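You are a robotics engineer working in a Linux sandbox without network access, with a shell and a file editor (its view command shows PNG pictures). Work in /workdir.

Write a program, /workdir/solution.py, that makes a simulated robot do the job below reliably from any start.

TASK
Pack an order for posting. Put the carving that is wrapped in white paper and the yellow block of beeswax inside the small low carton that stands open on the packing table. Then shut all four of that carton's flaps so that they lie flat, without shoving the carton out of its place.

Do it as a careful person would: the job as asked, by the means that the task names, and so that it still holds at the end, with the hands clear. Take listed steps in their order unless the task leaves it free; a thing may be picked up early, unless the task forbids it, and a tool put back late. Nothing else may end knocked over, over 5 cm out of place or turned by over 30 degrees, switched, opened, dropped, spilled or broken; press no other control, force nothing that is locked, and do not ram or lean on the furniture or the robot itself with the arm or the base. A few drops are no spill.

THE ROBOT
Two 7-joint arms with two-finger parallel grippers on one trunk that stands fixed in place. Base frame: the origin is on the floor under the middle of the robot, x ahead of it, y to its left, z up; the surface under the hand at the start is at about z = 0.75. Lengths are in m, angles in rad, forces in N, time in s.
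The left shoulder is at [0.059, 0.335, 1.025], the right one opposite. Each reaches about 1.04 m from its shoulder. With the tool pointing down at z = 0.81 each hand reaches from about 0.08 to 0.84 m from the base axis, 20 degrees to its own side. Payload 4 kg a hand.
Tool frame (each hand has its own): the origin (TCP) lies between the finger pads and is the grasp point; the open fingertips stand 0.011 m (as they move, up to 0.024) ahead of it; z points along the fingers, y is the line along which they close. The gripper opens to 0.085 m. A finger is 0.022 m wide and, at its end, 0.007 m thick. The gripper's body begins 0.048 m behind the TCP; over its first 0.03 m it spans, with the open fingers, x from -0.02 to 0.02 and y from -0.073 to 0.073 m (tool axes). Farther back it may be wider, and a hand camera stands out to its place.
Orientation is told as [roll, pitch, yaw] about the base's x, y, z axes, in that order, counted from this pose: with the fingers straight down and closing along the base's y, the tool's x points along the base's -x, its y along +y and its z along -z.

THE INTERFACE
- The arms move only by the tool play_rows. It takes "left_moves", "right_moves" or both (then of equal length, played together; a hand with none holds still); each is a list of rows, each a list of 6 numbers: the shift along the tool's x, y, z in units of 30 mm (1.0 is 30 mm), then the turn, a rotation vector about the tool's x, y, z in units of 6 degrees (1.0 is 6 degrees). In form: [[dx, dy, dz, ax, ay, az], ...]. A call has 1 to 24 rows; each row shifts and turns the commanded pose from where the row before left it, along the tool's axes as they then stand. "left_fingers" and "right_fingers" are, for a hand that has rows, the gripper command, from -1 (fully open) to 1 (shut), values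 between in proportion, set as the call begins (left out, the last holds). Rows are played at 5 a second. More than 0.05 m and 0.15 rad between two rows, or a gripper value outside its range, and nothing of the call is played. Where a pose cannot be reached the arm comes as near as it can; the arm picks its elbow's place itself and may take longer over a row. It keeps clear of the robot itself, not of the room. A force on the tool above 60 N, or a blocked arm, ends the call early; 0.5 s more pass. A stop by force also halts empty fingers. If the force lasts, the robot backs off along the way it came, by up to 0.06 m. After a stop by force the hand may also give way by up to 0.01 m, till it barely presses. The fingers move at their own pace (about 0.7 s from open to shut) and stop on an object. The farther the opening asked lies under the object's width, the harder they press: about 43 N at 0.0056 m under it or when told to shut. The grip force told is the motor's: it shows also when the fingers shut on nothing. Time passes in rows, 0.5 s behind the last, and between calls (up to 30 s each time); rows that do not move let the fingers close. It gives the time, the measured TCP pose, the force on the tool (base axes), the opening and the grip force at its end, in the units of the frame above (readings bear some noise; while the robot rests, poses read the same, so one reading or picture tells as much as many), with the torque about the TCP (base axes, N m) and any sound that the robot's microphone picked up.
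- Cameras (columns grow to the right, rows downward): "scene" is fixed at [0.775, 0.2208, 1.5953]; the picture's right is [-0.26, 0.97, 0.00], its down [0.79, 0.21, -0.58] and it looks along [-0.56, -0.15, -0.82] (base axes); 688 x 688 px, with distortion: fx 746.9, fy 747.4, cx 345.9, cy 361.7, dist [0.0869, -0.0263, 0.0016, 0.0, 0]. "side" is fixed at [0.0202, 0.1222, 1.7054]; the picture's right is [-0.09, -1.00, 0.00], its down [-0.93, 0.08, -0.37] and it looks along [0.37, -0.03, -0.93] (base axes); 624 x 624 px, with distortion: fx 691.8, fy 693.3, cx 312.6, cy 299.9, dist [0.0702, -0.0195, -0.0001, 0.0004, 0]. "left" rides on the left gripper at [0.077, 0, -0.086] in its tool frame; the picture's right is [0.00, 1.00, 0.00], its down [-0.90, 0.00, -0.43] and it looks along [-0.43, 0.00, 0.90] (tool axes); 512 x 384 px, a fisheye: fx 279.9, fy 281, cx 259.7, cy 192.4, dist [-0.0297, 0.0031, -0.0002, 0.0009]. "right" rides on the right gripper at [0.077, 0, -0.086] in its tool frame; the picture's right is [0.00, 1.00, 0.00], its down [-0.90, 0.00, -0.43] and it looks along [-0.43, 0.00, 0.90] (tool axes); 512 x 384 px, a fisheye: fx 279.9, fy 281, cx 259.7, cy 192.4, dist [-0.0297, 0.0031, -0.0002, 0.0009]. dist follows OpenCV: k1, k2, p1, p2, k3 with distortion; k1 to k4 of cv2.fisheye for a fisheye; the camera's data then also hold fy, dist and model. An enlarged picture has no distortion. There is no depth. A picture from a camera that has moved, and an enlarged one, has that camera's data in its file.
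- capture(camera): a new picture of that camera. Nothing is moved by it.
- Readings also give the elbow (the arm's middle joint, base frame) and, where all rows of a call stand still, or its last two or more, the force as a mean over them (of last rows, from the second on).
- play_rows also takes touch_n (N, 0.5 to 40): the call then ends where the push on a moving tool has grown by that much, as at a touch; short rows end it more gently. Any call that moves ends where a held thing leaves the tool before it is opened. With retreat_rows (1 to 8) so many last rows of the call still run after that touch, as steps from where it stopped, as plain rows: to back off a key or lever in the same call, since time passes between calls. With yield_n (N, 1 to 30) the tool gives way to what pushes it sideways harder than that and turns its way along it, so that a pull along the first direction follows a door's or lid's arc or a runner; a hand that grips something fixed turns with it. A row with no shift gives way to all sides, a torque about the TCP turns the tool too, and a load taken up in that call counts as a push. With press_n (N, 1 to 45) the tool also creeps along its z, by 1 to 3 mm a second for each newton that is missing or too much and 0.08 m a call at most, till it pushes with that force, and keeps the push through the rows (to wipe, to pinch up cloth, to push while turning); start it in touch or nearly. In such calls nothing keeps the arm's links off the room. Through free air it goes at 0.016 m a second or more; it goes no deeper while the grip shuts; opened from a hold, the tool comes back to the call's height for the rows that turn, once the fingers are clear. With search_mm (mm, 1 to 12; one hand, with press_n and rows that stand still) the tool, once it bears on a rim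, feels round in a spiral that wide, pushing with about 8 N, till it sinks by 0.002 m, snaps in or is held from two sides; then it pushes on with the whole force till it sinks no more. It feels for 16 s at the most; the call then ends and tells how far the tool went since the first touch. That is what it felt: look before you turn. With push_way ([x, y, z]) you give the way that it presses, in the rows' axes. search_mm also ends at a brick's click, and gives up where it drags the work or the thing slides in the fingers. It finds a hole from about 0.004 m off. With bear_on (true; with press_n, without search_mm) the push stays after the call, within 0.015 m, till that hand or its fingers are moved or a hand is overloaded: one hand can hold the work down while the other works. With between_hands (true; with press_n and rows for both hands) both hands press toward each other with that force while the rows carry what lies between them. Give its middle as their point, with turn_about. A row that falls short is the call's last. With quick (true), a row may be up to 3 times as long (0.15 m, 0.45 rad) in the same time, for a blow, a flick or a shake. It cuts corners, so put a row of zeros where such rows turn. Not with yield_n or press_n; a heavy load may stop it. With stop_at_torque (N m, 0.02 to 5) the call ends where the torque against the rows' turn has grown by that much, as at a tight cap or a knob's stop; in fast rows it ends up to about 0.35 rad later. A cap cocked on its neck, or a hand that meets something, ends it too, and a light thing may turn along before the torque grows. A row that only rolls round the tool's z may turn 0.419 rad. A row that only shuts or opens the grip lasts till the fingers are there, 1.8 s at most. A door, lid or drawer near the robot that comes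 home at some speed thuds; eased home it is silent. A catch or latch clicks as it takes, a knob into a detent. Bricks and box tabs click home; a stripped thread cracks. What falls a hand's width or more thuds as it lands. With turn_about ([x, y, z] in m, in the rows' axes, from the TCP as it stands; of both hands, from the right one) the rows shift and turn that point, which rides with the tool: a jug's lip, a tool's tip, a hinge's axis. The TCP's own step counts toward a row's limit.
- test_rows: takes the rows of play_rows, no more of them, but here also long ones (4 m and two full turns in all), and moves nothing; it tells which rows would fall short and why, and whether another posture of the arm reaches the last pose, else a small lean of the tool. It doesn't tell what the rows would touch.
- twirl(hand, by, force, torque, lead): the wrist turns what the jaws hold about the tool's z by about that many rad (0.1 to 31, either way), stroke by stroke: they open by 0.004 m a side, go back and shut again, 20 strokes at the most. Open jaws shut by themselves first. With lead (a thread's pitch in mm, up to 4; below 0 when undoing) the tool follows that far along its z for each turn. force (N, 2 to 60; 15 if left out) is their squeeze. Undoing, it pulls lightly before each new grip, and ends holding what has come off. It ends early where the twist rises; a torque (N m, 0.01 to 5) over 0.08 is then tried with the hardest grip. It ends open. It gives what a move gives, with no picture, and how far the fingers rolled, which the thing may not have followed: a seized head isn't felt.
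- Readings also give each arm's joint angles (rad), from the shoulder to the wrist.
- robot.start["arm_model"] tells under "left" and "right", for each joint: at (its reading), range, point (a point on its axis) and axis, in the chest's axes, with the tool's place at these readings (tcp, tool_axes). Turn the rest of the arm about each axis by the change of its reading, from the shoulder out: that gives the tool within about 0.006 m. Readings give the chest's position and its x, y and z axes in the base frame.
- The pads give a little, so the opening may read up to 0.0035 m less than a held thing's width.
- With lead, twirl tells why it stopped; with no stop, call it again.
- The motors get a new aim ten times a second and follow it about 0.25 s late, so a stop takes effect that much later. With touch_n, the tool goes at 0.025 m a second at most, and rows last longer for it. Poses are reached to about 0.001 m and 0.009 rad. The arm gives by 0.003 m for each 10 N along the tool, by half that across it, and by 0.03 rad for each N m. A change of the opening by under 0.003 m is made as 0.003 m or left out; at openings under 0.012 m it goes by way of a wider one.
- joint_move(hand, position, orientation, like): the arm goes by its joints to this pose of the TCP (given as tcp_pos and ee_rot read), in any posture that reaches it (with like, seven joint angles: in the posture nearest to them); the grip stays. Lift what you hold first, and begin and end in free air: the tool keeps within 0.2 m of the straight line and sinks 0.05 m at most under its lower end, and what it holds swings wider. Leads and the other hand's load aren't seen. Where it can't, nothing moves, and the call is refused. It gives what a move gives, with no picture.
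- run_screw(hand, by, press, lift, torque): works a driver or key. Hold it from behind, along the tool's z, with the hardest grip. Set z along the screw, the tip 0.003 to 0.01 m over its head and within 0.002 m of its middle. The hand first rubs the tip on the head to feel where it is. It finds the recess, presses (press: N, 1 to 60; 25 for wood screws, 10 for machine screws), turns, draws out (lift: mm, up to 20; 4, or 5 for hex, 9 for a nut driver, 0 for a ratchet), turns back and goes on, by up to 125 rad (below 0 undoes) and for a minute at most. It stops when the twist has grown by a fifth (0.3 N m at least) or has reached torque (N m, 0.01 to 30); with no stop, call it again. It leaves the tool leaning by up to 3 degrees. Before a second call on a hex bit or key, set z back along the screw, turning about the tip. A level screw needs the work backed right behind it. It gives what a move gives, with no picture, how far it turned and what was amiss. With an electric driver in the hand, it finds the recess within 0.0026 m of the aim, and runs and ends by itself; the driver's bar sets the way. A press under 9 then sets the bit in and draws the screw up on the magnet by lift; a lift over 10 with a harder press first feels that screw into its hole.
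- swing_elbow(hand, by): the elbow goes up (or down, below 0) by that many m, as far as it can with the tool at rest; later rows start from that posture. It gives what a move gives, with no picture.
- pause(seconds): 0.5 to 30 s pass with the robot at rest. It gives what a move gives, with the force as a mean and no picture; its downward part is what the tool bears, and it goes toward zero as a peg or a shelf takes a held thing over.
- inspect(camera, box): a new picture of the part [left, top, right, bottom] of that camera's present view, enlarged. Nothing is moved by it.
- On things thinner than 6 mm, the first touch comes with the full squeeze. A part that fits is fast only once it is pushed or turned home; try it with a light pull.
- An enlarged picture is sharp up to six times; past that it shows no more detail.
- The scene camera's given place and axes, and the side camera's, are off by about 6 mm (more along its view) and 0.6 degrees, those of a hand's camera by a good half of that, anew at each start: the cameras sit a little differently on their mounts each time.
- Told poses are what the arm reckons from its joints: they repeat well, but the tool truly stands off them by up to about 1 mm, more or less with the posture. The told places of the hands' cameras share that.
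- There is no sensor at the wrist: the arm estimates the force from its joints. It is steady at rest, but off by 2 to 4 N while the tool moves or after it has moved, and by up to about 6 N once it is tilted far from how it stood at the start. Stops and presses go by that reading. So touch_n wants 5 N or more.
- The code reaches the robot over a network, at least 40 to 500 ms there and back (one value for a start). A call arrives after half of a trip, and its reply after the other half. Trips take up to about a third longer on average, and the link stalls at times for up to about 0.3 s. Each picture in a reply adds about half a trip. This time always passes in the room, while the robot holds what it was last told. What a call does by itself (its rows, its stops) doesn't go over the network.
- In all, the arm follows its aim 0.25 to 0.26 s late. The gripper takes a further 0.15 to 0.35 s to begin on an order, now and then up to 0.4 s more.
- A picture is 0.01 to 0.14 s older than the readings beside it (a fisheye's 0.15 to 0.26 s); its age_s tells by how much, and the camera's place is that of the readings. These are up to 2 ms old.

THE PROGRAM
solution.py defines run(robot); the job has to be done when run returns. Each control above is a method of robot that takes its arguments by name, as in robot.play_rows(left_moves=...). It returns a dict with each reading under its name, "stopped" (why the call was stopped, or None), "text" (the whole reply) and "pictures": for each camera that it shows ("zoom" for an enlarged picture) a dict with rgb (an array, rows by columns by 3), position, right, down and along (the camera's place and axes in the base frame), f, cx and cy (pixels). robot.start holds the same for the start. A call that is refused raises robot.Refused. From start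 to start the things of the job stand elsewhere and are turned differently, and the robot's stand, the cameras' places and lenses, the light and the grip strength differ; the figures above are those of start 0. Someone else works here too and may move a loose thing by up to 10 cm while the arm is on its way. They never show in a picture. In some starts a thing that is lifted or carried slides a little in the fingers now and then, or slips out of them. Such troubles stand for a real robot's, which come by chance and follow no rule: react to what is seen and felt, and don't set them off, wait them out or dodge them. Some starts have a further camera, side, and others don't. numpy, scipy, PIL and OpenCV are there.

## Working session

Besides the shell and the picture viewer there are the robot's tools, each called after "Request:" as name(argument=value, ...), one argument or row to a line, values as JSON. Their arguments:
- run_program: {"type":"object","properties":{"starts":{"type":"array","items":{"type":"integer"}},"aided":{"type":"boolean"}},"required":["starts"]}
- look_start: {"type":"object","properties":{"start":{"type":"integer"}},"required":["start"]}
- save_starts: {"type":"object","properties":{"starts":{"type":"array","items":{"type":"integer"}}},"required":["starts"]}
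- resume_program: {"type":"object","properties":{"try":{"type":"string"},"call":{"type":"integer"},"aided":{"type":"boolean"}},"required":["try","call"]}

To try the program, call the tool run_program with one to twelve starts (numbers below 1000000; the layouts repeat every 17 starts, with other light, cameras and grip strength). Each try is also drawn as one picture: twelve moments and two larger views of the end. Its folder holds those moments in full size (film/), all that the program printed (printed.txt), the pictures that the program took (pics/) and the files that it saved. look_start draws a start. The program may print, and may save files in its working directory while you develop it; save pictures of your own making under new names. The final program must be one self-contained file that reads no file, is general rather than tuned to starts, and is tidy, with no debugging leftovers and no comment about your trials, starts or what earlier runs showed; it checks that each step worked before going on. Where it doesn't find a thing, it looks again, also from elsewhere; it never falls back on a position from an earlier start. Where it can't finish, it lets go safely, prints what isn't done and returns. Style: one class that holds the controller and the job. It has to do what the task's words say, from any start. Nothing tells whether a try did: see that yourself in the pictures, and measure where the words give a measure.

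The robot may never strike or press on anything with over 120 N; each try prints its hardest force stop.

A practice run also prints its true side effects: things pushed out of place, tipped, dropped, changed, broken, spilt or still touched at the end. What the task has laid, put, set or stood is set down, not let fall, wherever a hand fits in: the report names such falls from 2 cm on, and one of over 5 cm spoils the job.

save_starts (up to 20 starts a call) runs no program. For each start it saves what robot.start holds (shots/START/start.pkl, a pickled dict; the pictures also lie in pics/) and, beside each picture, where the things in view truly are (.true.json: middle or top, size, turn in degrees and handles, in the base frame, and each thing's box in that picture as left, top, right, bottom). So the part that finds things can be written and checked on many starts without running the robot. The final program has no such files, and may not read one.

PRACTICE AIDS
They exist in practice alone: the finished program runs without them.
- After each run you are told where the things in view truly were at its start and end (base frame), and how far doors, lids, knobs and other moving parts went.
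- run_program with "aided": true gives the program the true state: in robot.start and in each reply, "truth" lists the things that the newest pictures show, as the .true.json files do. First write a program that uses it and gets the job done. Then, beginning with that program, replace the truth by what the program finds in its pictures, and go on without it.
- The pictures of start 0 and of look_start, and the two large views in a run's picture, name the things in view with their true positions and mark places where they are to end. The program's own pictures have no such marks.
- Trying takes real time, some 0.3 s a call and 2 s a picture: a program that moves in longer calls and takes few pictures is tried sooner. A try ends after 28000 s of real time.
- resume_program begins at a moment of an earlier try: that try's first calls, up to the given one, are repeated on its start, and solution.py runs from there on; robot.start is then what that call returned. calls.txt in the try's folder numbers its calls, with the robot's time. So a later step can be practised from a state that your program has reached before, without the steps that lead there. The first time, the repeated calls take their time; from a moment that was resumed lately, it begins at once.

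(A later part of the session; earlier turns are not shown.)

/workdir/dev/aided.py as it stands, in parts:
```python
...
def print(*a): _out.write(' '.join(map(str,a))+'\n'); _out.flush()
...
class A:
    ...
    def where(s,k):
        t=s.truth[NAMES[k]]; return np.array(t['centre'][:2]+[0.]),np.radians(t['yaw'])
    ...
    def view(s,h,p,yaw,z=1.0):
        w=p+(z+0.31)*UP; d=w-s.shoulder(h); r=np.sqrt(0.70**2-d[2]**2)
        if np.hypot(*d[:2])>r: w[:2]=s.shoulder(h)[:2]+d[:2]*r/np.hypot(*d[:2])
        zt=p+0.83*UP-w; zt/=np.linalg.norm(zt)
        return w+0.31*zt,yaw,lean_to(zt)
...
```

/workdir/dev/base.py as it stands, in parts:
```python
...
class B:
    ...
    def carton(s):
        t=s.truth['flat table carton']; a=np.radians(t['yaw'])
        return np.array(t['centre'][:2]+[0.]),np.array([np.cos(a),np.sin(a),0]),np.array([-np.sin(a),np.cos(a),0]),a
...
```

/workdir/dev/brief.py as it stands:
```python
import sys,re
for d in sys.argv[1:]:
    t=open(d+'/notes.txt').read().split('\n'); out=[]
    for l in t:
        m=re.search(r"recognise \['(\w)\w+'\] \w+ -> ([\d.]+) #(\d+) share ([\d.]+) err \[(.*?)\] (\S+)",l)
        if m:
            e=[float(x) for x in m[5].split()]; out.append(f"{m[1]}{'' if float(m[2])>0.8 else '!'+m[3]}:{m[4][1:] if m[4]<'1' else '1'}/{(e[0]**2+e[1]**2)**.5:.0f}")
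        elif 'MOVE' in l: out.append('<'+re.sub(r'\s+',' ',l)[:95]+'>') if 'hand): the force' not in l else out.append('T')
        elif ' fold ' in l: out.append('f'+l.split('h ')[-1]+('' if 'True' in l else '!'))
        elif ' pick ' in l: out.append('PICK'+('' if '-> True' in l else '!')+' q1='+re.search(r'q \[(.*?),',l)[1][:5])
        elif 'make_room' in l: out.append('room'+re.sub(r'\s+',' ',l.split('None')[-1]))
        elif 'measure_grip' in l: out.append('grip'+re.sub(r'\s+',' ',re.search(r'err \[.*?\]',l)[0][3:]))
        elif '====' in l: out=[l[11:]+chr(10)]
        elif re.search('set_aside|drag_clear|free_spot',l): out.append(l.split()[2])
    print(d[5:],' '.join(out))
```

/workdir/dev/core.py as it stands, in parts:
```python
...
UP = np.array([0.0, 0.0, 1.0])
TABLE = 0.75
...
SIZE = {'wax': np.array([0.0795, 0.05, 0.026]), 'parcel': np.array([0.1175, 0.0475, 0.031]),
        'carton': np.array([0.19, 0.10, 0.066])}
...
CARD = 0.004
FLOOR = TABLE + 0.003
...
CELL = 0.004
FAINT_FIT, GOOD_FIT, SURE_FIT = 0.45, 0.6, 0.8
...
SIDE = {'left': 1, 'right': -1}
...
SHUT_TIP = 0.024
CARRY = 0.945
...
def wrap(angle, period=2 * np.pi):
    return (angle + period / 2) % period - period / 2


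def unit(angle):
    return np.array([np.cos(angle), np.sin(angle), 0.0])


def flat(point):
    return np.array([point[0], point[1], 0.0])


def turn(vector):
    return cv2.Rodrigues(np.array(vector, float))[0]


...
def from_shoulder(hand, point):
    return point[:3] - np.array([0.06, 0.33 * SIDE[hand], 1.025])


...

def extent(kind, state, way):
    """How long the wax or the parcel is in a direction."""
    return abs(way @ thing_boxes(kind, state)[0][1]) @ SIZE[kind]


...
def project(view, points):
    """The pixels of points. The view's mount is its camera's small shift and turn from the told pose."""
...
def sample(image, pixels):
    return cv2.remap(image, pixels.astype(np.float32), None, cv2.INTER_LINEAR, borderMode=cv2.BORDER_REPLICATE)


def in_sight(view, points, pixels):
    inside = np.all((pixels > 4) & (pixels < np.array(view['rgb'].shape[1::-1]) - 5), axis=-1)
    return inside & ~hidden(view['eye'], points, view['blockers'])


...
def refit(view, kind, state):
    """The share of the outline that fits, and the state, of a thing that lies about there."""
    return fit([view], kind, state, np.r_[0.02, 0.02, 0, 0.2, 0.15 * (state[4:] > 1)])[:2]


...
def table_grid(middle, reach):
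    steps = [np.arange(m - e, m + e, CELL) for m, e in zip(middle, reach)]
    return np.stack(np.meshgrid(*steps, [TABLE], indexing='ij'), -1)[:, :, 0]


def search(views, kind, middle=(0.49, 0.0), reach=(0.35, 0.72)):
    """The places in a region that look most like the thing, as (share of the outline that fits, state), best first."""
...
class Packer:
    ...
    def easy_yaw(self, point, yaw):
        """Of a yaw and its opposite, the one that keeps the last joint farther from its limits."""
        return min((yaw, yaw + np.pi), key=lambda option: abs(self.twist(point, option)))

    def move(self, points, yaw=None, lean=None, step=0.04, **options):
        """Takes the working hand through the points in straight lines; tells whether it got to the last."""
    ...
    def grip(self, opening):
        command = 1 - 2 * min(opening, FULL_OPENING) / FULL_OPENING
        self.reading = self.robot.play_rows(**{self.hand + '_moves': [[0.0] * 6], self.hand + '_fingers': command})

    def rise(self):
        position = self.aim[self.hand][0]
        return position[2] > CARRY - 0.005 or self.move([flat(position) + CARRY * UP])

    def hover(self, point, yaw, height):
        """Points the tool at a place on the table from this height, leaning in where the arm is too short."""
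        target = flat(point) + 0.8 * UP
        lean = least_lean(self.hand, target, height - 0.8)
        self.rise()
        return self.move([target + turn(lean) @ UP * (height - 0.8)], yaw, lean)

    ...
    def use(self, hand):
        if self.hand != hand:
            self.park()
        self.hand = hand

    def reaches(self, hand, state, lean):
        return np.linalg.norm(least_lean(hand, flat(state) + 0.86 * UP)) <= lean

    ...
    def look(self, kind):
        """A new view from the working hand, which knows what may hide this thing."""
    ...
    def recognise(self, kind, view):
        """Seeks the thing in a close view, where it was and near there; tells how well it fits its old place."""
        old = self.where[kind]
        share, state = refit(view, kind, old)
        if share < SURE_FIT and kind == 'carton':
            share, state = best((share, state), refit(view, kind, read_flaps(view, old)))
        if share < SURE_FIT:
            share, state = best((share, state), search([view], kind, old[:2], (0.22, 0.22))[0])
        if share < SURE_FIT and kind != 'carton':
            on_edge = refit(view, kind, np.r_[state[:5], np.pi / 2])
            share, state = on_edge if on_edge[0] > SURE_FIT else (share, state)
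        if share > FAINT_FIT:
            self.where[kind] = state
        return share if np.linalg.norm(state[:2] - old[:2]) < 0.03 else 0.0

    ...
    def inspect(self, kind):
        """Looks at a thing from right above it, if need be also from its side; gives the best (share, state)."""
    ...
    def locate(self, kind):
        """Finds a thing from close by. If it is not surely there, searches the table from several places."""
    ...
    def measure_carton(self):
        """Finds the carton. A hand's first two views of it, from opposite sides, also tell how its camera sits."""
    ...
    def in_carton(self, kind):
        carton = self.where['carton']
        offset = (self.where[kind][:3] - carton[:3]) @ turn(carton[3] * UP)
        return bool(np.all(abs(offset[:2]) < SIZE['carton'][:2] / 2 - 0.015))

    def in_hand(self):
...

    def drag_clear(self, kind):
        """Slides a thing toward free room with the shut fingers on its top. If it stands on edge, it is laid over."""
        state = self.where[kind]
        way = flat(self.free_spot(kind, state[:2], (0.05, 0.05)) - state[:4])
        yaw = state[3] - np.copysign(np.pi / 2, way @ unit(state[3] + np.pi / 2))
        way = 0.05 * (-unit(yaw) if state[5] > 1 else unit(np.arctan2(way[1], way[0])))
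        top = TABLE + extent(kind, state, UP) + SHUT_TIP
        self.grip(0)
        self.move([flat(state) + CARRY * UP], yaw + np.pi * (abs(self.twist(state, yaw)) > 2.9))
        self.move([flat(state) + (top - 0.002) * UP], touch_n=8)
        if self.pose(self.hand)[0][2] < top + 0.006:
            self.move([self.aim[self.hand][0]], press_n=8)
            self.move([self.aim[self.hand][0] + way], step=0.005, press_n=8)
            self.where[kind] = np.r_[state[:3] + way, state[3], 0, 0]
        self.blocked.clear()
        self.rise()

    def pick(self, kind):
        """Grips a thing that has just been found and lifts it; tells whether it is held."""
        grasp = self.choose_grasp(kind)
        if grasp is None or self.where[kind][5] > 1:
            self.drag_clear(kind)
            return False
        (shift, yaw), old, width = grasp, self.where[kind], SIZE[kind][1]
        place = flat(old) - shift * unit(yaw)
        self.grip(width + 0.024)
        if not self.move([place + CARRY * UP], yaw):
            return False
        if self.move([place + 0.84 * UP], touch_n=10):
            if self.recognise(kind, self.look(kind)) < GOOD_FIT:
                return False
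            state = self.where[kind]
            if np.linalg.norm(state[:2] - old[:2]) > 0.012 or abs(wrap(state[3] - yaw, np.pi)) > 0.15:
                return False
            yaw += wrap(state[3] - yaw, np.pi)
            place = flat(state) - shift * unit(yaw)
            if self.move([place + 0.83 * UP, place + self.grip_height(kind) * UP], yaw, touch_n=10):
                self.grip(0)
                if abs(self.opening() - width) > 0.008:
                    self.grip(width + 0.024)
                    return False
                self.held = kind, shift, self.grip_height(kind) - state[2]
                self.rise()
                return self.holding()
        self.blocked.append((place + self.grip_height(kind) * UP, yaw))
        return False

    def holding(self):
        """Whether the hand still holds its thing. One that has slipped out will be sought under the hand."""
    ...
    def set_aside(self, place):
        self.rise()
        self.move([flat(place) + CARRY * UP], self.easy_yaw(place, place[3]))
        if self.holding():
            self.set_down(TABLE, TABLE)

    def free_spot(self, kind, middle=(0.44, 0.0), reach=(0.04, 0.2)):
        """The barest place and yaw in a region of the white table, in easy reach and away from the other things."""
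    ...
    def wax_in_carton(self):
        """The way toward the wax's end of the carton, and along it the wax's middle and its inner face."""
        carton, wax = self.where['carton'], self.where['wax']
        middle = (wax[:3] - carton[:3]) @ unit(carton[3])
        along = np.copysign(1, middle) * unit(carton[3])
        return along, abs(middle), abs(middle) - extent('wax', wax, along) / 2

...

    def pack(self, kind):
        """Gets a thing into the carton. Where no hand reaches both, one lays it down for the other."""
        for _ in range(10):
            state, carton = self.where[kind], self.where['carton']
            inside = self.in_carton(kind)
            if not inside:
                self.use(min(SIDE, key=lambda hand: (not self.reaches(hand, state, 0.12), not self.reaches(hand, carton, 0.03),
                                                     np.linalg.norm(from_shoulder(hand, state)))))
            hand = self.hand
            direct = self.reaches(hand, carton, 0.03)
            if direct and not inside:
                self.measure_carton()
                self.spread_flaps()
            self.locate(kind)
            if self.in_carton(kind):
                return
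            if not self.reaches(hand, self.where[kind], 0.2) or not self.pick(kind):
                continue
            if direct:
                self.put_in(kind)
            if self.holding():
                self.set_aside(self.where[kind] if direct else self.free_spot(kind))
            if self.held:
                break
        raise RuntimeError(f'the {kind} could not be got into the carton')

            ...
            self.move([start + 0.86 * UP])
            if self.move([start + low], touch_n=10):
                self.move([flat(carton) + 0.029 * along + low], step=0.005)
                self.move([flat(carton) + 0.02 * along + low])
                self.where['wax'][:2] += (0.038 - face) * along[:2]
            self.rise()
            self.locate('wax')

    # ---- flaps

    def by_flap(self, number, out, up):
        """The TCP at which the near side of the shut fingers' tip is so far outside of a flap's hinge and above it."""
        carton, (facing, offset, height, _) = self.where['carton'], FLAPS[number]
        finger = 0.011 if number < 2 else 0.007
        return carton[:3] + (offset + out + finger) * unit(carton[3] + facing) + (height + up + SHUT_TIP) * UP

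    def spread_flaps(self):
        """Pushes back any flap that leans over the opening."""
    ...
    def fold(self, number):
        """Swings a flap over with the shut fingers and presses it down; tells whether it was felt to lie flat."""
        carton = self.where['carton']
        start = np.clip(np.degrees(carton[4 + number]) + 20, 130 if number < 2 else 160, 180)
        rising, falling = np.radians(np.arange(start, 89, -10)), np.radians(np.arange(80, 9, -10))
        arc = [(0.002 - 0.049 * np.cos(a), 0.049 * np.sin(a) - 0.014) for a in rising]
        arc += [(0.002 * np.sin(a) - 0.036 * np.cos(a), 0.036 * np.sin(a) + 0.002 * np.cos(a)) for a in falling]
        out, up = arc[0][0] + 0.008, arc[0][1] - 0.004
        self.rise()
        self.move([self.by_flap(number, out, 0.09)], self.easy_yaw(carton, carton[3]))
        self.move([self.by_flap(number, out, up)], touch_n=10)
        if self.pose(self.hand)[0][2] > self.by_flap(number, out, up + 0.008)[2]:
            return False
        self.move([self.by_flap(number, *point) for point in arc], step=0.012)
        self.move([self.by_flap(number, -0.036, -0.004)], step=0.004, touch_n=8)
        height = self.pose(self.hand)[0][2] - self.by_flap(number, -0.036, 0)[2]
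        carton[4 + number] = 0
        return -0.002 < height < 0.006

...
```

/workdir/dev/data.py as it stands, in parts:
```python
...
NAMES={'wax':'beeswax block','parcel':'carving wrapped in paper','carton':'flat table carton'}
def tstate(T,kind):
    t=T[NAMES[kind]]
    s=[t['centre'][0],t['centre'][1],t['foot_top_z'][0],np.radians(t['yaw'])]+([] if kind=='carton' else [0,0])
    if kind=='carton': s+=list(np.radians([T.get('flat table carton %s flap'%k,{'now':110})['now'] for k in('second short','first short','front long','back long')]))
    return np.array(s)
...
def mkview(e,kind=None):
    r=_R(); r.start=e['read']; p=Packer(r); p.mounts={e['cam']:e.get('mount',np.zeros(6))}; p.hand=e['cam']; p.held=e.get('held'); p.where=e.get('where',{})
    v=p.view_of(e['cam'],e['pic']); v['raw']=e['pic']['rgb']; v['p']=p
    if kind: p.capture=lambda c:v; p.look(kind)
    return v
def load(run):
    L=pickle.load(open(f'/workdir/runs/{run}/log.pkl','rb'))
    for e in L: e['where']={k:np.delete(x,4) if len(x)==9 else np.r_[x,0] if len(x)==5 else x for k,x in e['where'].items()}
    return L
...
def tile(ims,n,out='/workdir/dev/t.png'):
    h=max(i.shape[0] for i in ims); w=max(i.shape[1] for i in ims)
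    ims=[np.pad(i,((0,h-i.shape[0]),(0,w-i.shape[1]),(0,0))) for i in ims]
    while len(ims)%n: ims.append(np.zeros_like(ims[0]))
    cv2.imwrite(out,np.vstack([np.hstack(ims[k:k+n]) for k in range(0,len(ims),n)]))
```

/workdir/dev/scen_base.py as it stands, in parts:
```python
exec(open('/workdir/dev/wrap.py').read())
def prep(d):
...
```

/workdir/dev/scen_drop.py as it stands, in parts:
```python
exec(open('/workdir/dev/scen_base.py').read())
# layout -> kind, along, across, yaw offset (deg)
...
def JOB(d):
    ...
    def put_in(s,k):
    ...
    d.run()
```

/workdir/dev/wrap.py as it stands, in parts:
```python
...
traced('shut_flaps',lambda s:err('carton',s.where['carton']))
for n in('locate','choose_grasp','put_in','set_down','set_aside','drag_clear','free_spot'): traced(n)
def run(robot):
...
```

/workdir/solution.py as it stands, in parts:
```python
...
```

View /workdir/runs/018_start16/film.png

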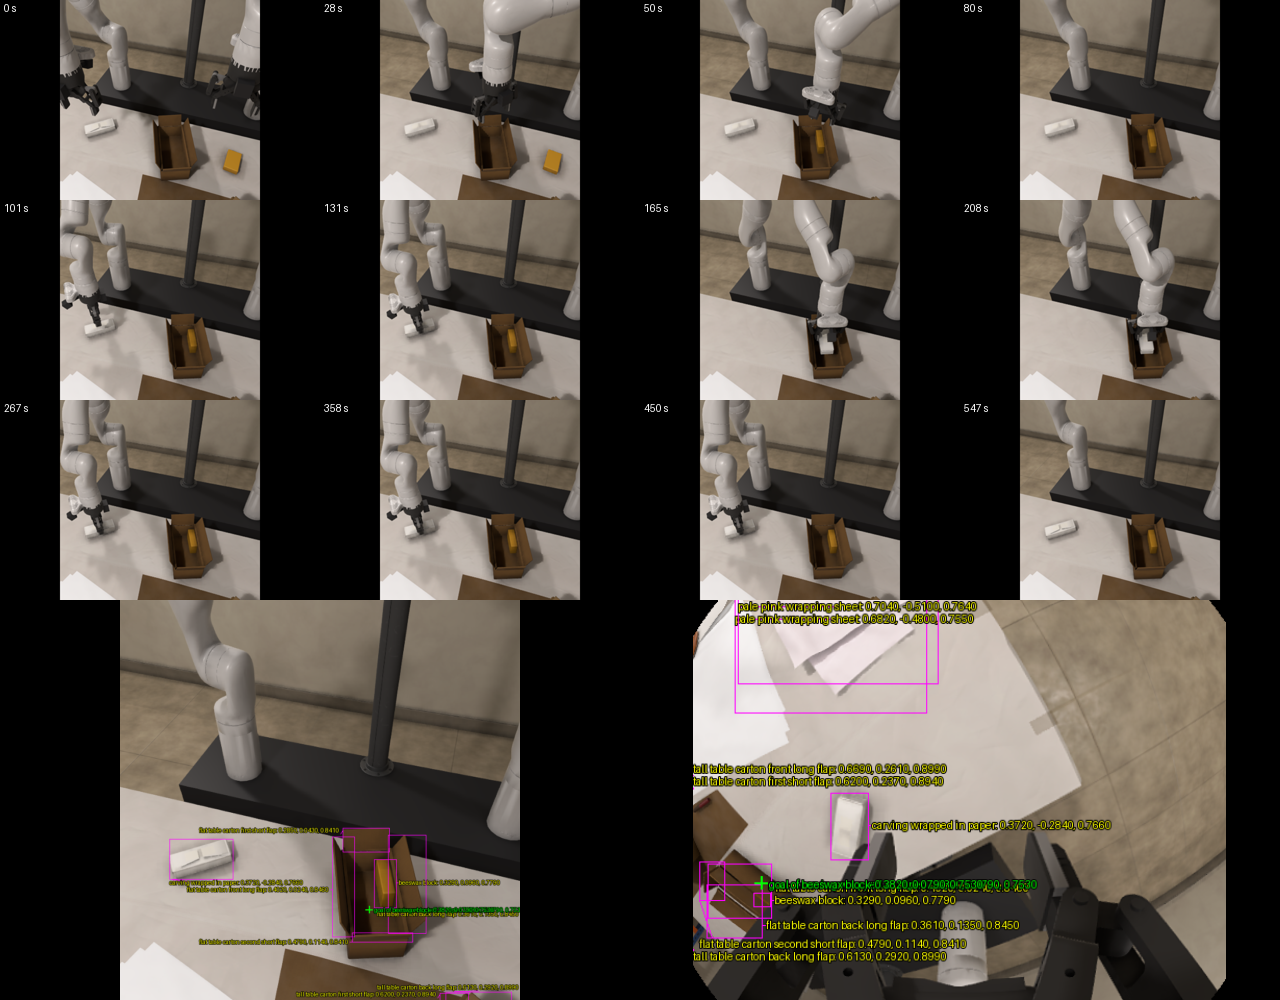

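View /workdir/runs/018_start10/film.png

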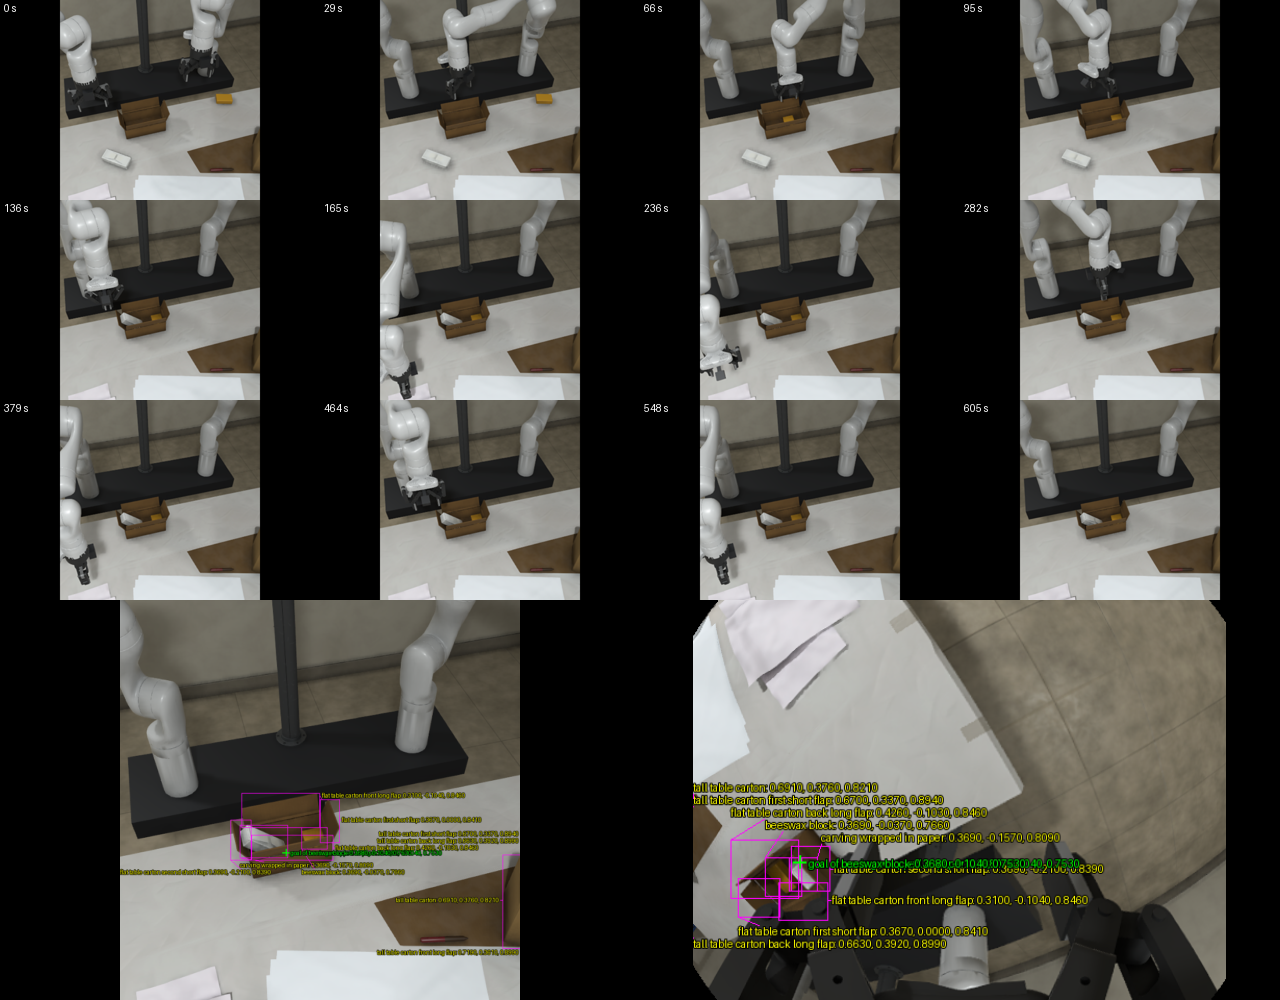

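```bash
cd /workdir; cat dev/data.py | head -60; cat > /tmp/ins.py <<'E'
import sys,glob,pickle
sys.path.insert(0,'/workdir/dev')
from data import *
E
ls -la runs/016_start30/log.pkl
```

```text
import pickle,json,glob,sys
exec(open('/workdir/dev/core.py').read())
np.set_printoptions(precision=2,suppress=True,linewidth=170)
NAMES={'wax':'beeswax block','parcel':'carving wrapped in paper','carton':'flat table carton'}
def tstate(T,kind):
    t=T[NAMES[kind]]
    s=[t['centre'][0],t['centre'][1],t['foot_top_z'][0],np.radians(t['yaw'])]+([] if kind=='carton' else [0,0])
    if kind=='carton': s+=list(np.radians([T.get('flat table carton %s flap'%k,{'now':110})['now'] for k in('second short','first short','front long','back long')]))
    return np.array(s)
class _R: pass
def mkview(e,kind=None):
    r=_R(); r.start=e['read']; p=Packer(r); p.mounts={e['cam']:e.get('mount',np.zeros(6))}; p.hand=e['cam']; p.held=e.get('held'); p.where=e.get('where',{})
    v=p.view_of(e['cam'],e['pic']); v['raw']=e['pic']['rgb']; v['p']=p
    if kind: p.capture=lambda c:v; p.look(kind)
    return v
def load(run):
    L=pickle.load(open(f'/workdir/runs/{run}/log.pkl','rb'))
    for e in L: e['where']={k:np.delete(x,4) if len(x)==9 else np.r_[x,0] if len(x)==5 else x for k,x in e['where'].items()}
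    return L
def draw(view,kind,state,scale=2,im=None,gamma=0.7,label=''):
    if im is None: im=cv2.resize(((view['raw'][:,:,::-1]/255.)**gamma*255).astype(np.uint8),None,fx=scale,fy=scale,interpolation=cv2.INTER_CUBIC)
    e=find_edges(view,kind,state,4)
    if e is not None:
        for t,n,g,w in zip(e['targets'],e['normals'],e['gaps'],e['trust']):
            q=(t-n*g+0.5)*scale-0.5
            cv2.circle(im,(int(q[0]*16),int(q[1]*16)),20,(0,255,0) if w>0.5 and abs(g)<2 else (0,0,255),-1,cv2.LINE_AA,4)
    cv2.putText(im,f'{label} {match(view,kind,state):.2f}',(5,18),0,0.6,(255,0,0),2)
    return im
def tile(ims,n,out='/workdir/dev/t.png'):
    h=max(i.shape[0] for i in ims); w=max(i.shape[1] for i in ims)
    ims=[np.pad(i,((0,h-i.shape[0]),(0,w-i.shape[1]),(0,0))) for i in ims]
    while len(ims)%n: ims.append(np.zeros_like(ims[0]))
    cv2.imwrite(out,np.vstack([np.hstack(ims[k:k+n]) for k in range(0,len(ims),n)]))
-rw-r--r-- 1 agent agent 22205927 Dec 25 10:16 runs/016_start30/log.pkl
```

```bash
cd /workdir; cat > /tmp/ins.py <<'E'
exec(open('/workdir/dev/data.py').read())
import os
def area(view,kind,carton):
    x,y=np.mgrid[-0.08:0.081:CELL,-0.036:0.037:CELL]
    points=carton[:3]+np.dstack([x,y,0*x+0.06])@turn(carton[3]*UP).T
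    pixels=project(view,points)
    return np.sum(sample(view['colours'][kind],pixels)*in_sight(view,points,pixels))*CELL**2*1e4
res={}
for d in sorted(glob.glob('/workdir/runs/0*/log.pkl')):
    run=d.split('/')[-2]
    if run<'009': continue
    L=load(run)
    for i,e in enumerate(L):
        if e['cam'] not in SIDE or e.get('held') or not(e['tag'].startswith(('measure_carton','locate_carton')) or e['tag'].startswith('shut')): continue
        try: c=tstate(e['truth'],'carton')
        except KeyError: continue
        if min(c[4:])<1.5: continue
        p=e['read'][e['cam']+'_tcp_pos']
        if np.hypot(p[0]-c[0],p[1]-c[1])>0.06: continue
        v=mkview(e)
        for k in('wax','parcel'):
            t=e['truth'].get(NAMES[k])
            if not t: continue
            o=(np.array(t['centre'])-c[:3])@turn(c[3]*UP); ins=abs(o[0])<0.095 and abs(o[1])<0.05
            res.setdefault((k,bool(ins)),[]).append((round(area(v,k,c),1),run[4:]+'#%d'%i))
for k,v in res.items():
    v.sort(); print(k,len(v),v[:6] if k[1] else v[-6:], 'median',v[len(v)//2][0])
E
python3 /tmp/ins.py
```

```text
('wax', False) 83 [(np.float32(0.0), 'start9#6'), (np.float32(0.0), 'start9#6'), (np.float32(0.0), 'start9#7'), (np.float32(0.0), 'start9#7'), (np.float32(13.2), 'start27#11'), (np.float32(26.4), 'start27#12')] median 0.0
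('parcel', False) 191 [(np.float32(16.2), 'start31#38'), (np.float32(16.4), 'start31#41'), (np.float32(16.6), 'start31#12'), (np.float32(16.6), 'start31#39'), (np.float32(19.0), 'start31#30'), (np.float32(22.9), 'start31#21')] median 0.0
('wax', True) 149 [(np.float32(0.0), 'start5#21'), (np.float32(0.0), 'start6#18'), (np.float32(12.0), 'start16#15'), (np.float32(17.9), 'start16#13'), (np.float32(18.0), 'start16#44'), (np.float32(18.3), 'start16#20')] median 30.7
('parcel', True) 41 [(np.float32(44.0), 'start10#62'), (np.float32(44.4), 'start10#32'), (np.float32(44.5), 'start10#137'), (np.float32(44.6), 'start10#107'), (np.float32(45.0), 'start10#122'), (np.float32(45.1), 'start10#77')] median 50.9
```

```bash
cd /workdir; cat >> /tmp/ins.py <<'E'
print([x for x in res[('parcel',False)] if x[0]>2])
ims=[]
for run,i,k in (('014_start31',21,'parcel'),('015_start31',12,'parcel'),('015_start27',12,'wax'),('014_start31',12,'parcel')):
    L=load(run)
    if i>=len(L): continue
    e=L[i]; v=mkview(e); im=v['raw'][:,:,::-1].copy(); m=v['colours'][k]>0; im[m]=im[m]*0.6+np.array([100,0,0]); cv2.putText(im,run+' '+e['tag'],(5,18),0,0.6,(0,0,255),2); ims.append(im)
tile(ims,2)
E
python3 /tmp/ins.py | tail -1
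```

```text
[(np.float32(2.1), 'start31#28'), (np.float32(9.0), 'start31#34'), (np.float32(9.8), 'start31#37'), (np.float32(10.4), 'start31#25'), (np.float32(10.8), 'start31#13'), (np.float32(11.3), 'start31#31'), (np.float32(12.1), 'start31#16'), (np.float32(12.5), 'start31#40'), (np.float32(12.7), 'start31#32'), (np.float32(14.2), 'start31#24'), (np.float32(14.4), 'start31#15'), (np.float32(14.6), 'start31#14'), (np.float32(14.7), 'start31#22'), (np.float32(15.1), 'start31#23'), (np.float32(15.5), 'start31#11'), (np.float32(15.9), 'start31#42'), (np.float32(16.2), 'start31#33'), (np.float32(16.2), 'start31#38'), (np.float32(16.4), 'start31#41'), (np.float32(16.6), 'start31#12'), (np.float32(16.6), 'start31#39'), (np.float32(19.0), 'start31#30'), (np.float32(22.9), 'start31#21')]
```

View /workdir/dev/t.png

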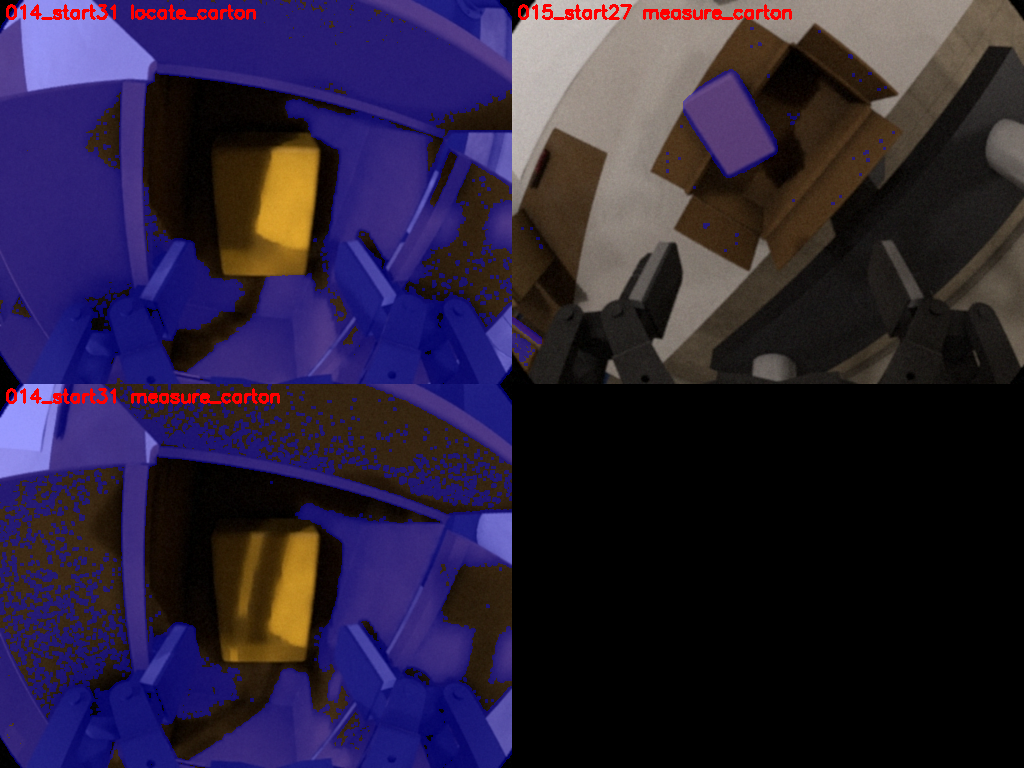

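```bash
cd /workdir; grep -n "MOVE" runs/014_start31/notes.txt | head -4 | cut -c1-420; cp dev/core.py dev/core_v3.py; python3 - <<'E'
p='/workdir/dev/core.py'; s=open(p).read()
def rep(a,b):
    global s
    assert s.count(a)==1,(s.count(a),a)
    s=s.replace(a,b)
rep("""        return bool(np.all(abs(offset[:2]) < SIZE['carton'][:2] / 2 - 0.015))
""","""        return bool(np.all(abs(offset[:2]) < SIZE['carton'][:2] / 2 - CARD))

    def shows_inside(self, kind):
        \"\"\"Whether the carton's opening shows a patch of the thing's colour, as it does however that lies in there.\"\"\"
        self.hover(self.where['carton'], None, 1.0)
        view = self.look('carton')
        if self.recognise('carton', view) < GOOD_FIT:
            return False
        carton = self.where['carton']
        points = carton[:3] + (table_grid((0, 0), (0.08, 0.036)) + (0.06 - TABLE) * UP) @ turn(carton[3] * UP).T
        pixels = project(view, points)
        return np.mean(sample(view['colours'][kind], pixels) * in_sight(view, points, pixels)) > 0.08
""")
rep("""    def drag_clear(self, kind):
        \"\"\"Slides a thing toward free room with the shut fingers on its top. If it stands on edge, it is laid over.\"\"\"
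        state = self.where[kind]
        way = flat(self.free_spot(kind, state[:2], (0.05, 0.05)) - state[:4])
        yaw = state[3] - np.copysign(np.pi / 2, way @ unit(state[3] + np.pi / 2))
        way = 0.05 * (-unit(yaw) if state[5] > 1 else unit(np.arctan2(way[1], way[0])))
""","""    def drag(self, kind, toward):
        \"\"\"Slides a thing toward a place with the shut fingers on its top. If it stands on edge, it is laid over.\"\"\"
        state = self.where[kind]
        way = flat(toward) - flat(state)
        yaw = state[3] - np.copysign(np.pi / 2, way @ unit(state[3] + np.pi / 2))
        way = -0.025 * unit(yaw) if on_edge(state) else 0.05 * unit(np.arctan2(way[1], way[0]))
""")
rep("""        if grasp is None or self.where[kind][5] > 1:
            self.drag_clear(kind)
""","""        if grasp is None or on_edge(self.where[kind]):
            self.drag(kind, self.free_spot(kind, self.where[kind][:2], (0.05, 0.05)))
""")
rep("""def extent(kind, state, way):""","""def on_edge(state):
    return state[5] > 1


def extent(kind, state, way):""")
rep("""            on_edge = refit(view, kind, np.r_[state[:5], np.pi / 2])
            share, state = on_edge if on_edge[0] > SURE_FIT else (share, state)
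""","""            rolled = refit(view, kind, np.r_[state[:5], np.pi / 2])
            share, state = rolled if rolled[0] > SURE_FIT else (share, state)
""")
a=s.index("    def pack(self, kind):"); b=s.index("    # ---- flaps")
s=s[:a]+'''    def best_hand(self, kind):
        """The hand that reaches the thing and, if it can be, the carton too."""
        state, carton = self.where[kind], self.where['carton']
        return min(SIDE, key=lambda hand: (not self.reaches(hand, state, 0.12), not self.reaches(hand, carton, 0.03),
                                           np.linalg.norm(from_shoulder(hand, state))))

    def pack(self, kind):
        """Gets a thing into the carton. Where no hand reaches both, one lays it down for the other."""
        for _ in range(14):
            if self.in_carton(kind) and self.shows_inside(kind):
                return
            hand = self.best_hand(kind)
            self.use(hand)
            direct = self.reaches(hand, self.where['carton'], 0.03)
            if direct:
                self.measure_carton()
                self.spread_flaps()
            self.locate(kind)
            if self.in_carton(kind):
                return
            if not self.reaches(hand, self.where[kind], 0.2) or not self.pick(kind):
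                continue
            if direct:
                self.put_in(kind)
            if self.holding():
                self.set_aside(self.where[kind] if direct else self.free_spot(kind))
            if self.held:
                break
        raise RuntimeError(f'the {kind} could not be got into the carton')

    def make_room(self):
        """Slides the wax to its end of the carton. If it lies askew, it is left flat for the parcel to lie on."""
        for _ in range(3):
            _, wax = self.inspect('wax')
            along, _, face = self.wax_in_carton()
            carton = self.where['carton']
            if face > 0.033:
                return
            if abs(wrap(wax[3] - carton[3], np.pi)) > 1.1:
                self.push_wax(along, face)
            elif on_edge(wax):
                self.drag('wax', carton)
            else:
                return

    def push_wax(self, along, face):
        """Puts the shut fingers down before the wax's inner face and pushes it nearly to the carton's end."""
        carton = self.where['carton']
        start, low = flat(carton) + (face - 0.017) * along, (FLOOR + 0.016 + SHUT_TIP) * UP
        self.grip(0)
        self.move([start + CARRY * UP], self.easy_yaw(start, carton[3] + np.pi / 2))
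        self.move([start + 0.86 * UP])
        if self.move([start + low], touch_n=10):
            self.move([flat(carton) + 0.029 * along + low], step=0.005)
            self.move([flat(carton) + 0.02 * along + low])
            self.where['wax'][:2] += (0.038 - face) * along[:2]
        self.rise()

'''+s[b:]
rep("""for point in arc], step=0.012)""","""for point in arc], step=0.012, touch_n=15)""")
open(p,'w').write(s)
p='/workdir/dev/wrap.py'; s=open(p).read()
rep("'drag_clear'","'drag','shows_inside'")
open(p,'w').write(s)
p='/workdir/dev/brief.py'; s=open(p).read()
rep("        elif re.search('set_aside|drag_clear|free_spot',l)","        elif 'shows_inside' in l: out.append('IN' if 'True' in l else 'notIN')\n        elif re.search('set_aside|drag|free_spot',l)")
open(p,'w').write(s)
E
cp dev/scen_drop.py solution.py
```

```text
(no output)
```

Request:
run_program(
  starts=[10,16],
  aided=true,
)

```text
start 10: the program ran to its end; ended at 250 s after 114 calls; force stops 0; side effects: wrapped carving was dropped, not set down; carving wrapped in paper was let fall 11 cm into its place; picture: runs/019_start10/film.png
truly, at the start (base frame, m): carving wrapped in paper middle [0.516, -0.259, 0.766], turned 53.0 degrees; flat table carton top [0.368, -0.104, 0.753], turned -90.0 degrees; beeswax block middle [0.308, 0.333, 0.762], turned 73.0 degrees; flat table carton first short flap middle [0.367, -0.001, 0.841], turned to 110.0 degrees (shut 0.0, open 110.0); flat table carton second short flap middle [0.369, -0.207, 0.841], turned to 110.0 degrees (shut 0.0, open 110.0); flat table carton front long flap middle [0.31, -0.104, 0.846], turned to 110.0 degrees (shut 0.0, open 110.0); flat table carton back long flap middle [0.426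, -0.104, 0.846], turned to 110.0 degrees (shut 0.0, open 110.0); flat table carton middle [0.368, -0.104, 0.783], turned -90.0 degrees; tall table carton first short flap middle [0.67, 0.337, 0.894], turned to -0.0 degrees (shut 0.0, open 110.0); tall table carton back long flap middle [0.663, 0.392, 0.899], turned to -0.0 degrees (shut 0.0, open 110.0); dark red pen middle [0.677, 0.163, 0.757], turned 78.0 degrees; pale pink wrapping sheet middle [0.732, -0.38, 0.755], its own corners [[0.853, -0.448, 0.751], [0.843, -0.292, 0.763], [0.613, -0.311, 0.758], [0.623, -0.465, 0.756]], 100% lying open; tall table carton front long flap middle [0.719, 0.361, 0.899], turned to -0.0 degrees (shut 0.0, open 110.0); pale pink wrapping sheet middle [0.754, -0.41, 0.764], its own corners [[0.819, -0.535, 0.764], [0.845, -0.306, 0.776], [0.688, -0.288, 0.781], [0.663, -0.515, 0.75]], 100% lying open
truly, at the end (base frame, m): carving wrapped in paper middle [0.403, -0.127, 0.815], turned 101.0 degrees; flat table carton top [0.418, -0.096, 0.753], turned -75.0 degrees; beeswax block middle [0.402, -0.031, 0.766], turned 15.0 degrees; flat table carton first short flap middle [0.4, -0.027, 0.818], turned to -0.0 degrees (shut 0.0, open 110.0); flat table carton second short flap middle [0.436, -0.165, 0.819], turned to 1.7 degrees (shut 0.0, open 110.0); flat table carton front long flap middle [0.369, -0.109, 0.847], turned to 90.3 degrees (shut 0.0, open 110.0); flat table carton back long flap middle [0.443, -0.089, 0.828], turned to 11.0 degrees (shut 0.0, open 110.0); tall table carton back long flap middle [0.663, 0.392, 0.899], turned to -0.0 degrees (shut 0.0, open 110.0); tall table carton second short flap middle [0.712, 0.416, 0.894], turned to -0.0 degrees (shut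 0.0, open 110.0); tall table carton first short flap middle [0.67, 0.337, 0.894], turned to -0.0 degrees (shut 0.0, open 110.0); tall table carton front long flap middle [0.719, 0.361, 0.899], turned to -0.0 degrees (shut 0.0, open 110.0); tall table carton middle [0.691, 0.376, 0.821], turned 62.0 degrees
truly, parts that move: flat table carton first short flap turns from 0 (shut) to 110 (open) degrees: 110 at the start, -0 to 110 on the way, -0 at the end; flat table carton second short flap turns from 0 (shut) to 110 (open) degrees: 110 at the start, 1.7 to 118.6 on the way, 1.7 at the end; flat table carton front long flap turns from 0 (shut) to 110 (open) degrees: 110 at the start, 90.2 to 111.7 on the way, 90.3 at the end; flat table carton back long flap turns from 0 (shut) to 110 (open) degrees: 110 at the start, 9.8 to 110.1 on the way, 11 at the end; tall table carton first short flap turns from 0 (shut) to 110 (open) degrees: -0 at the start, -0 to -0 on the way, -0 at the end; tall table carton back long flap turns from 0 (shut) to 110 (open) degrees: -0 at the start, -0 to -0 on the way, -0 at the end; tall table carton front long flap turns from 0 (shut) to 110 (open) degrees: -0 at the start, -0 to -0 on the way, -0 at the end; tall table carton second short flap turns from 0 (shut) to 110 (open) degrees: -0 at the start, -0 to -0 on the way, -0 at the end
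Stopped: a flap does not lie flat. Not done: shut the flaps.

start 16: the program ran to its end; ended at 755 s after 372 calls; force stops 0; side effects: wax was dropped, not set down; beeswax block was let fall 15 cm into its place; picture: runs/019_start16/film.png
truly, at the start (base frame, m): carving wrapped in paper middle [0.365, -0.29, 0.766], turned 128.0 degrees; flat table carton top [0.4, 0.033, 0.753], turned 22.0 degrees; beeswax block middle [0.36, 0.253, 0.762], turned 173.0 degrees; flat table carton first short flap middle [0.304, -0.005, 0.841], turned to 110.0 degrees (shut 0.0, open 110.0); flat table carton second short flap middle [0.496, 0.071, 0.841], turned to 110.0 degrees (shut 0.0, open 110.0); flat table carton front long flap middle [0.421, -0.021, 0.846], turned to 110.0 degrees (shut 0.0, open 110.0); flat table carton back long flap middle [0.379, 0.087, 0.846], turned to 110.0 degrees (shut 0.0, open 110.0); tall table carton first short flap middle [0.62, 0.237, 0.894], turned to -0.0 degrees (shut 0.0, open 110.0); tall table carton back long flap middle [0.613, 0.292, 0.899], turned to -0.0 degrees (shut 0.0, open 110.0); tall table carton front long flap middle [0.669, 0.261, 0.899], turned to -0.0 degrees (shut 0.0, open 110.0); tall table carton second short flap middle [0.662, 0.316, 0.894], turned to -0.0 degrees (shut 0.0, open 110.0); flat table carton middle [0.4, 0.033, 0.783], turned 22.0 degrees; tall table carton middle [0.641, 0.276, 0.821], turned 62.0 degrees; white wrapping sheet middle [0.747, -0.119, 0.751], its own corners [[0.817, -0.358, 0.751], [0.936, 0.045, 0.751], [0.677, 0.121, 0.752], [0.558, -0.282, 0.75]], 100% lying open; white wrapping sheet middle [0.756, -0.128, 0.751], its own corners [[0.836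, -0.364, 0.751], [0.938, 0.044, 0.751], [0.676, 0.109, 0.751], [0.574, -0.299, 0.75]], 100% lying open; white wrapping sheet middle [0.765, -0.122, 0.75], its own corners [[0.856, -0.354, 0.75], [0.939, 0.057, 0.75], [0.674, 0.111, 0.75], [0.591, -0.301, 0.75]], 100% lying open
truly, at the end (base frame, m): carving wrapped in paper middle [0.382, -0.28, 0.766], turned 128.0 degrees; flat table carton top [0.401, 0.034, 0.753], turned 21.0 degrees; beeswax block middle [0.365, 0.006, 0.779], turned -157.0 degrees; flat table carton first short flap middle [0.304, -0.003, 0.841], turned to 110.2 degrees (shut 0.0, open 110.0); flat table carton second short flap middle [0.497, 0.071, 0.841], turned to 110.2 degrees (shut 0.0, open 110.0); flat table carton front long flap middle [0.422, -0.02, 0.846], turned to 110.3 degrees (shut 0.0, open 110.0); flat table carton back long flap middle [0.379, 0.09, 0.845], turned to 115.1 degrees (shut 0.0, open 110.0); tall table carton back long flap middle [0.613, 0.292, 0.899], turned to -0.0 degrees (shut 0.0, open 110.0); tall table carton second short flap middle [0.662, 0.316, 0.894], turned to -0.0 degrees (shut 0.0, open 110.0); tall table carton first short flap middle [0.62, 0.237, 0.894], turned to -0.0 degrees (shut 0.0, open 110.0); tall table carton front long flap middle [0.669, 0.261, 0.899], turned to -0.0 degrees (shut 0.0, open 110.0); pale pink wrapping sheet middle [0.682, -0.48, 0.755], its own corners [[0.803, -0.549, 0.751], [0.793, -0.392, 0.763], [0.563, -0.411, 0.758], [0.573, -0.565, 0.756]], 100% lying open; pale pink wrapping sheet middle [0.704, -0.51, 0.764], its own corners [[0.769, -0.635, 0.764], [0.795, -0.406, 0.776], [0.638, -0.388, 0.781], [0.613, -0.615, 0.75]], 100% lying open
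truly, parts that move: flat table carton first short flap turns from 0 (shut) to 110 (open) degrees: 110 at the start, 110 to 110.2 on the way, 110.2 at the end; flat table carton second short flap turns from 0 (shut) to 110 (open) degrees: 110 at the start, 110 to 110.2 on the way, 110.2 at the end; flat table carton front long flap turns from 0 (shut) to 110 (open) degrees: 110 at the start, 110 to 110.3 on the way, 110.3 at the end; flat table carton back long flap turns from 0 (shut) to 110 (open) degrees: 110 at the start, 110 to 115.1 on the way, 115.1 at the end; tall table carton first short flap turns from 0 (shut) to 110 (open) degrees: -0 at the start, -0 to -0 on the way, -0 at the end; tall table carton back long flap turns from 0 (shut) to 110 (open) degrees: -0 at the start, -0 to -0 on the way, -0 at the end; tall table carton front long flap turns from 0 (shut) to 110 (open) degrees: -0 at the start, -0 to -0 on the way, -0 at the end; tall table carton second short flap turns from 0 (shut) to 110 (open) degrees: -0 at the start, -0 to -0 on the way, -0 at the end
Stopped: the parcel could not be got into the carton. Not done: put the carving into the carton; shut the flaps.
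```

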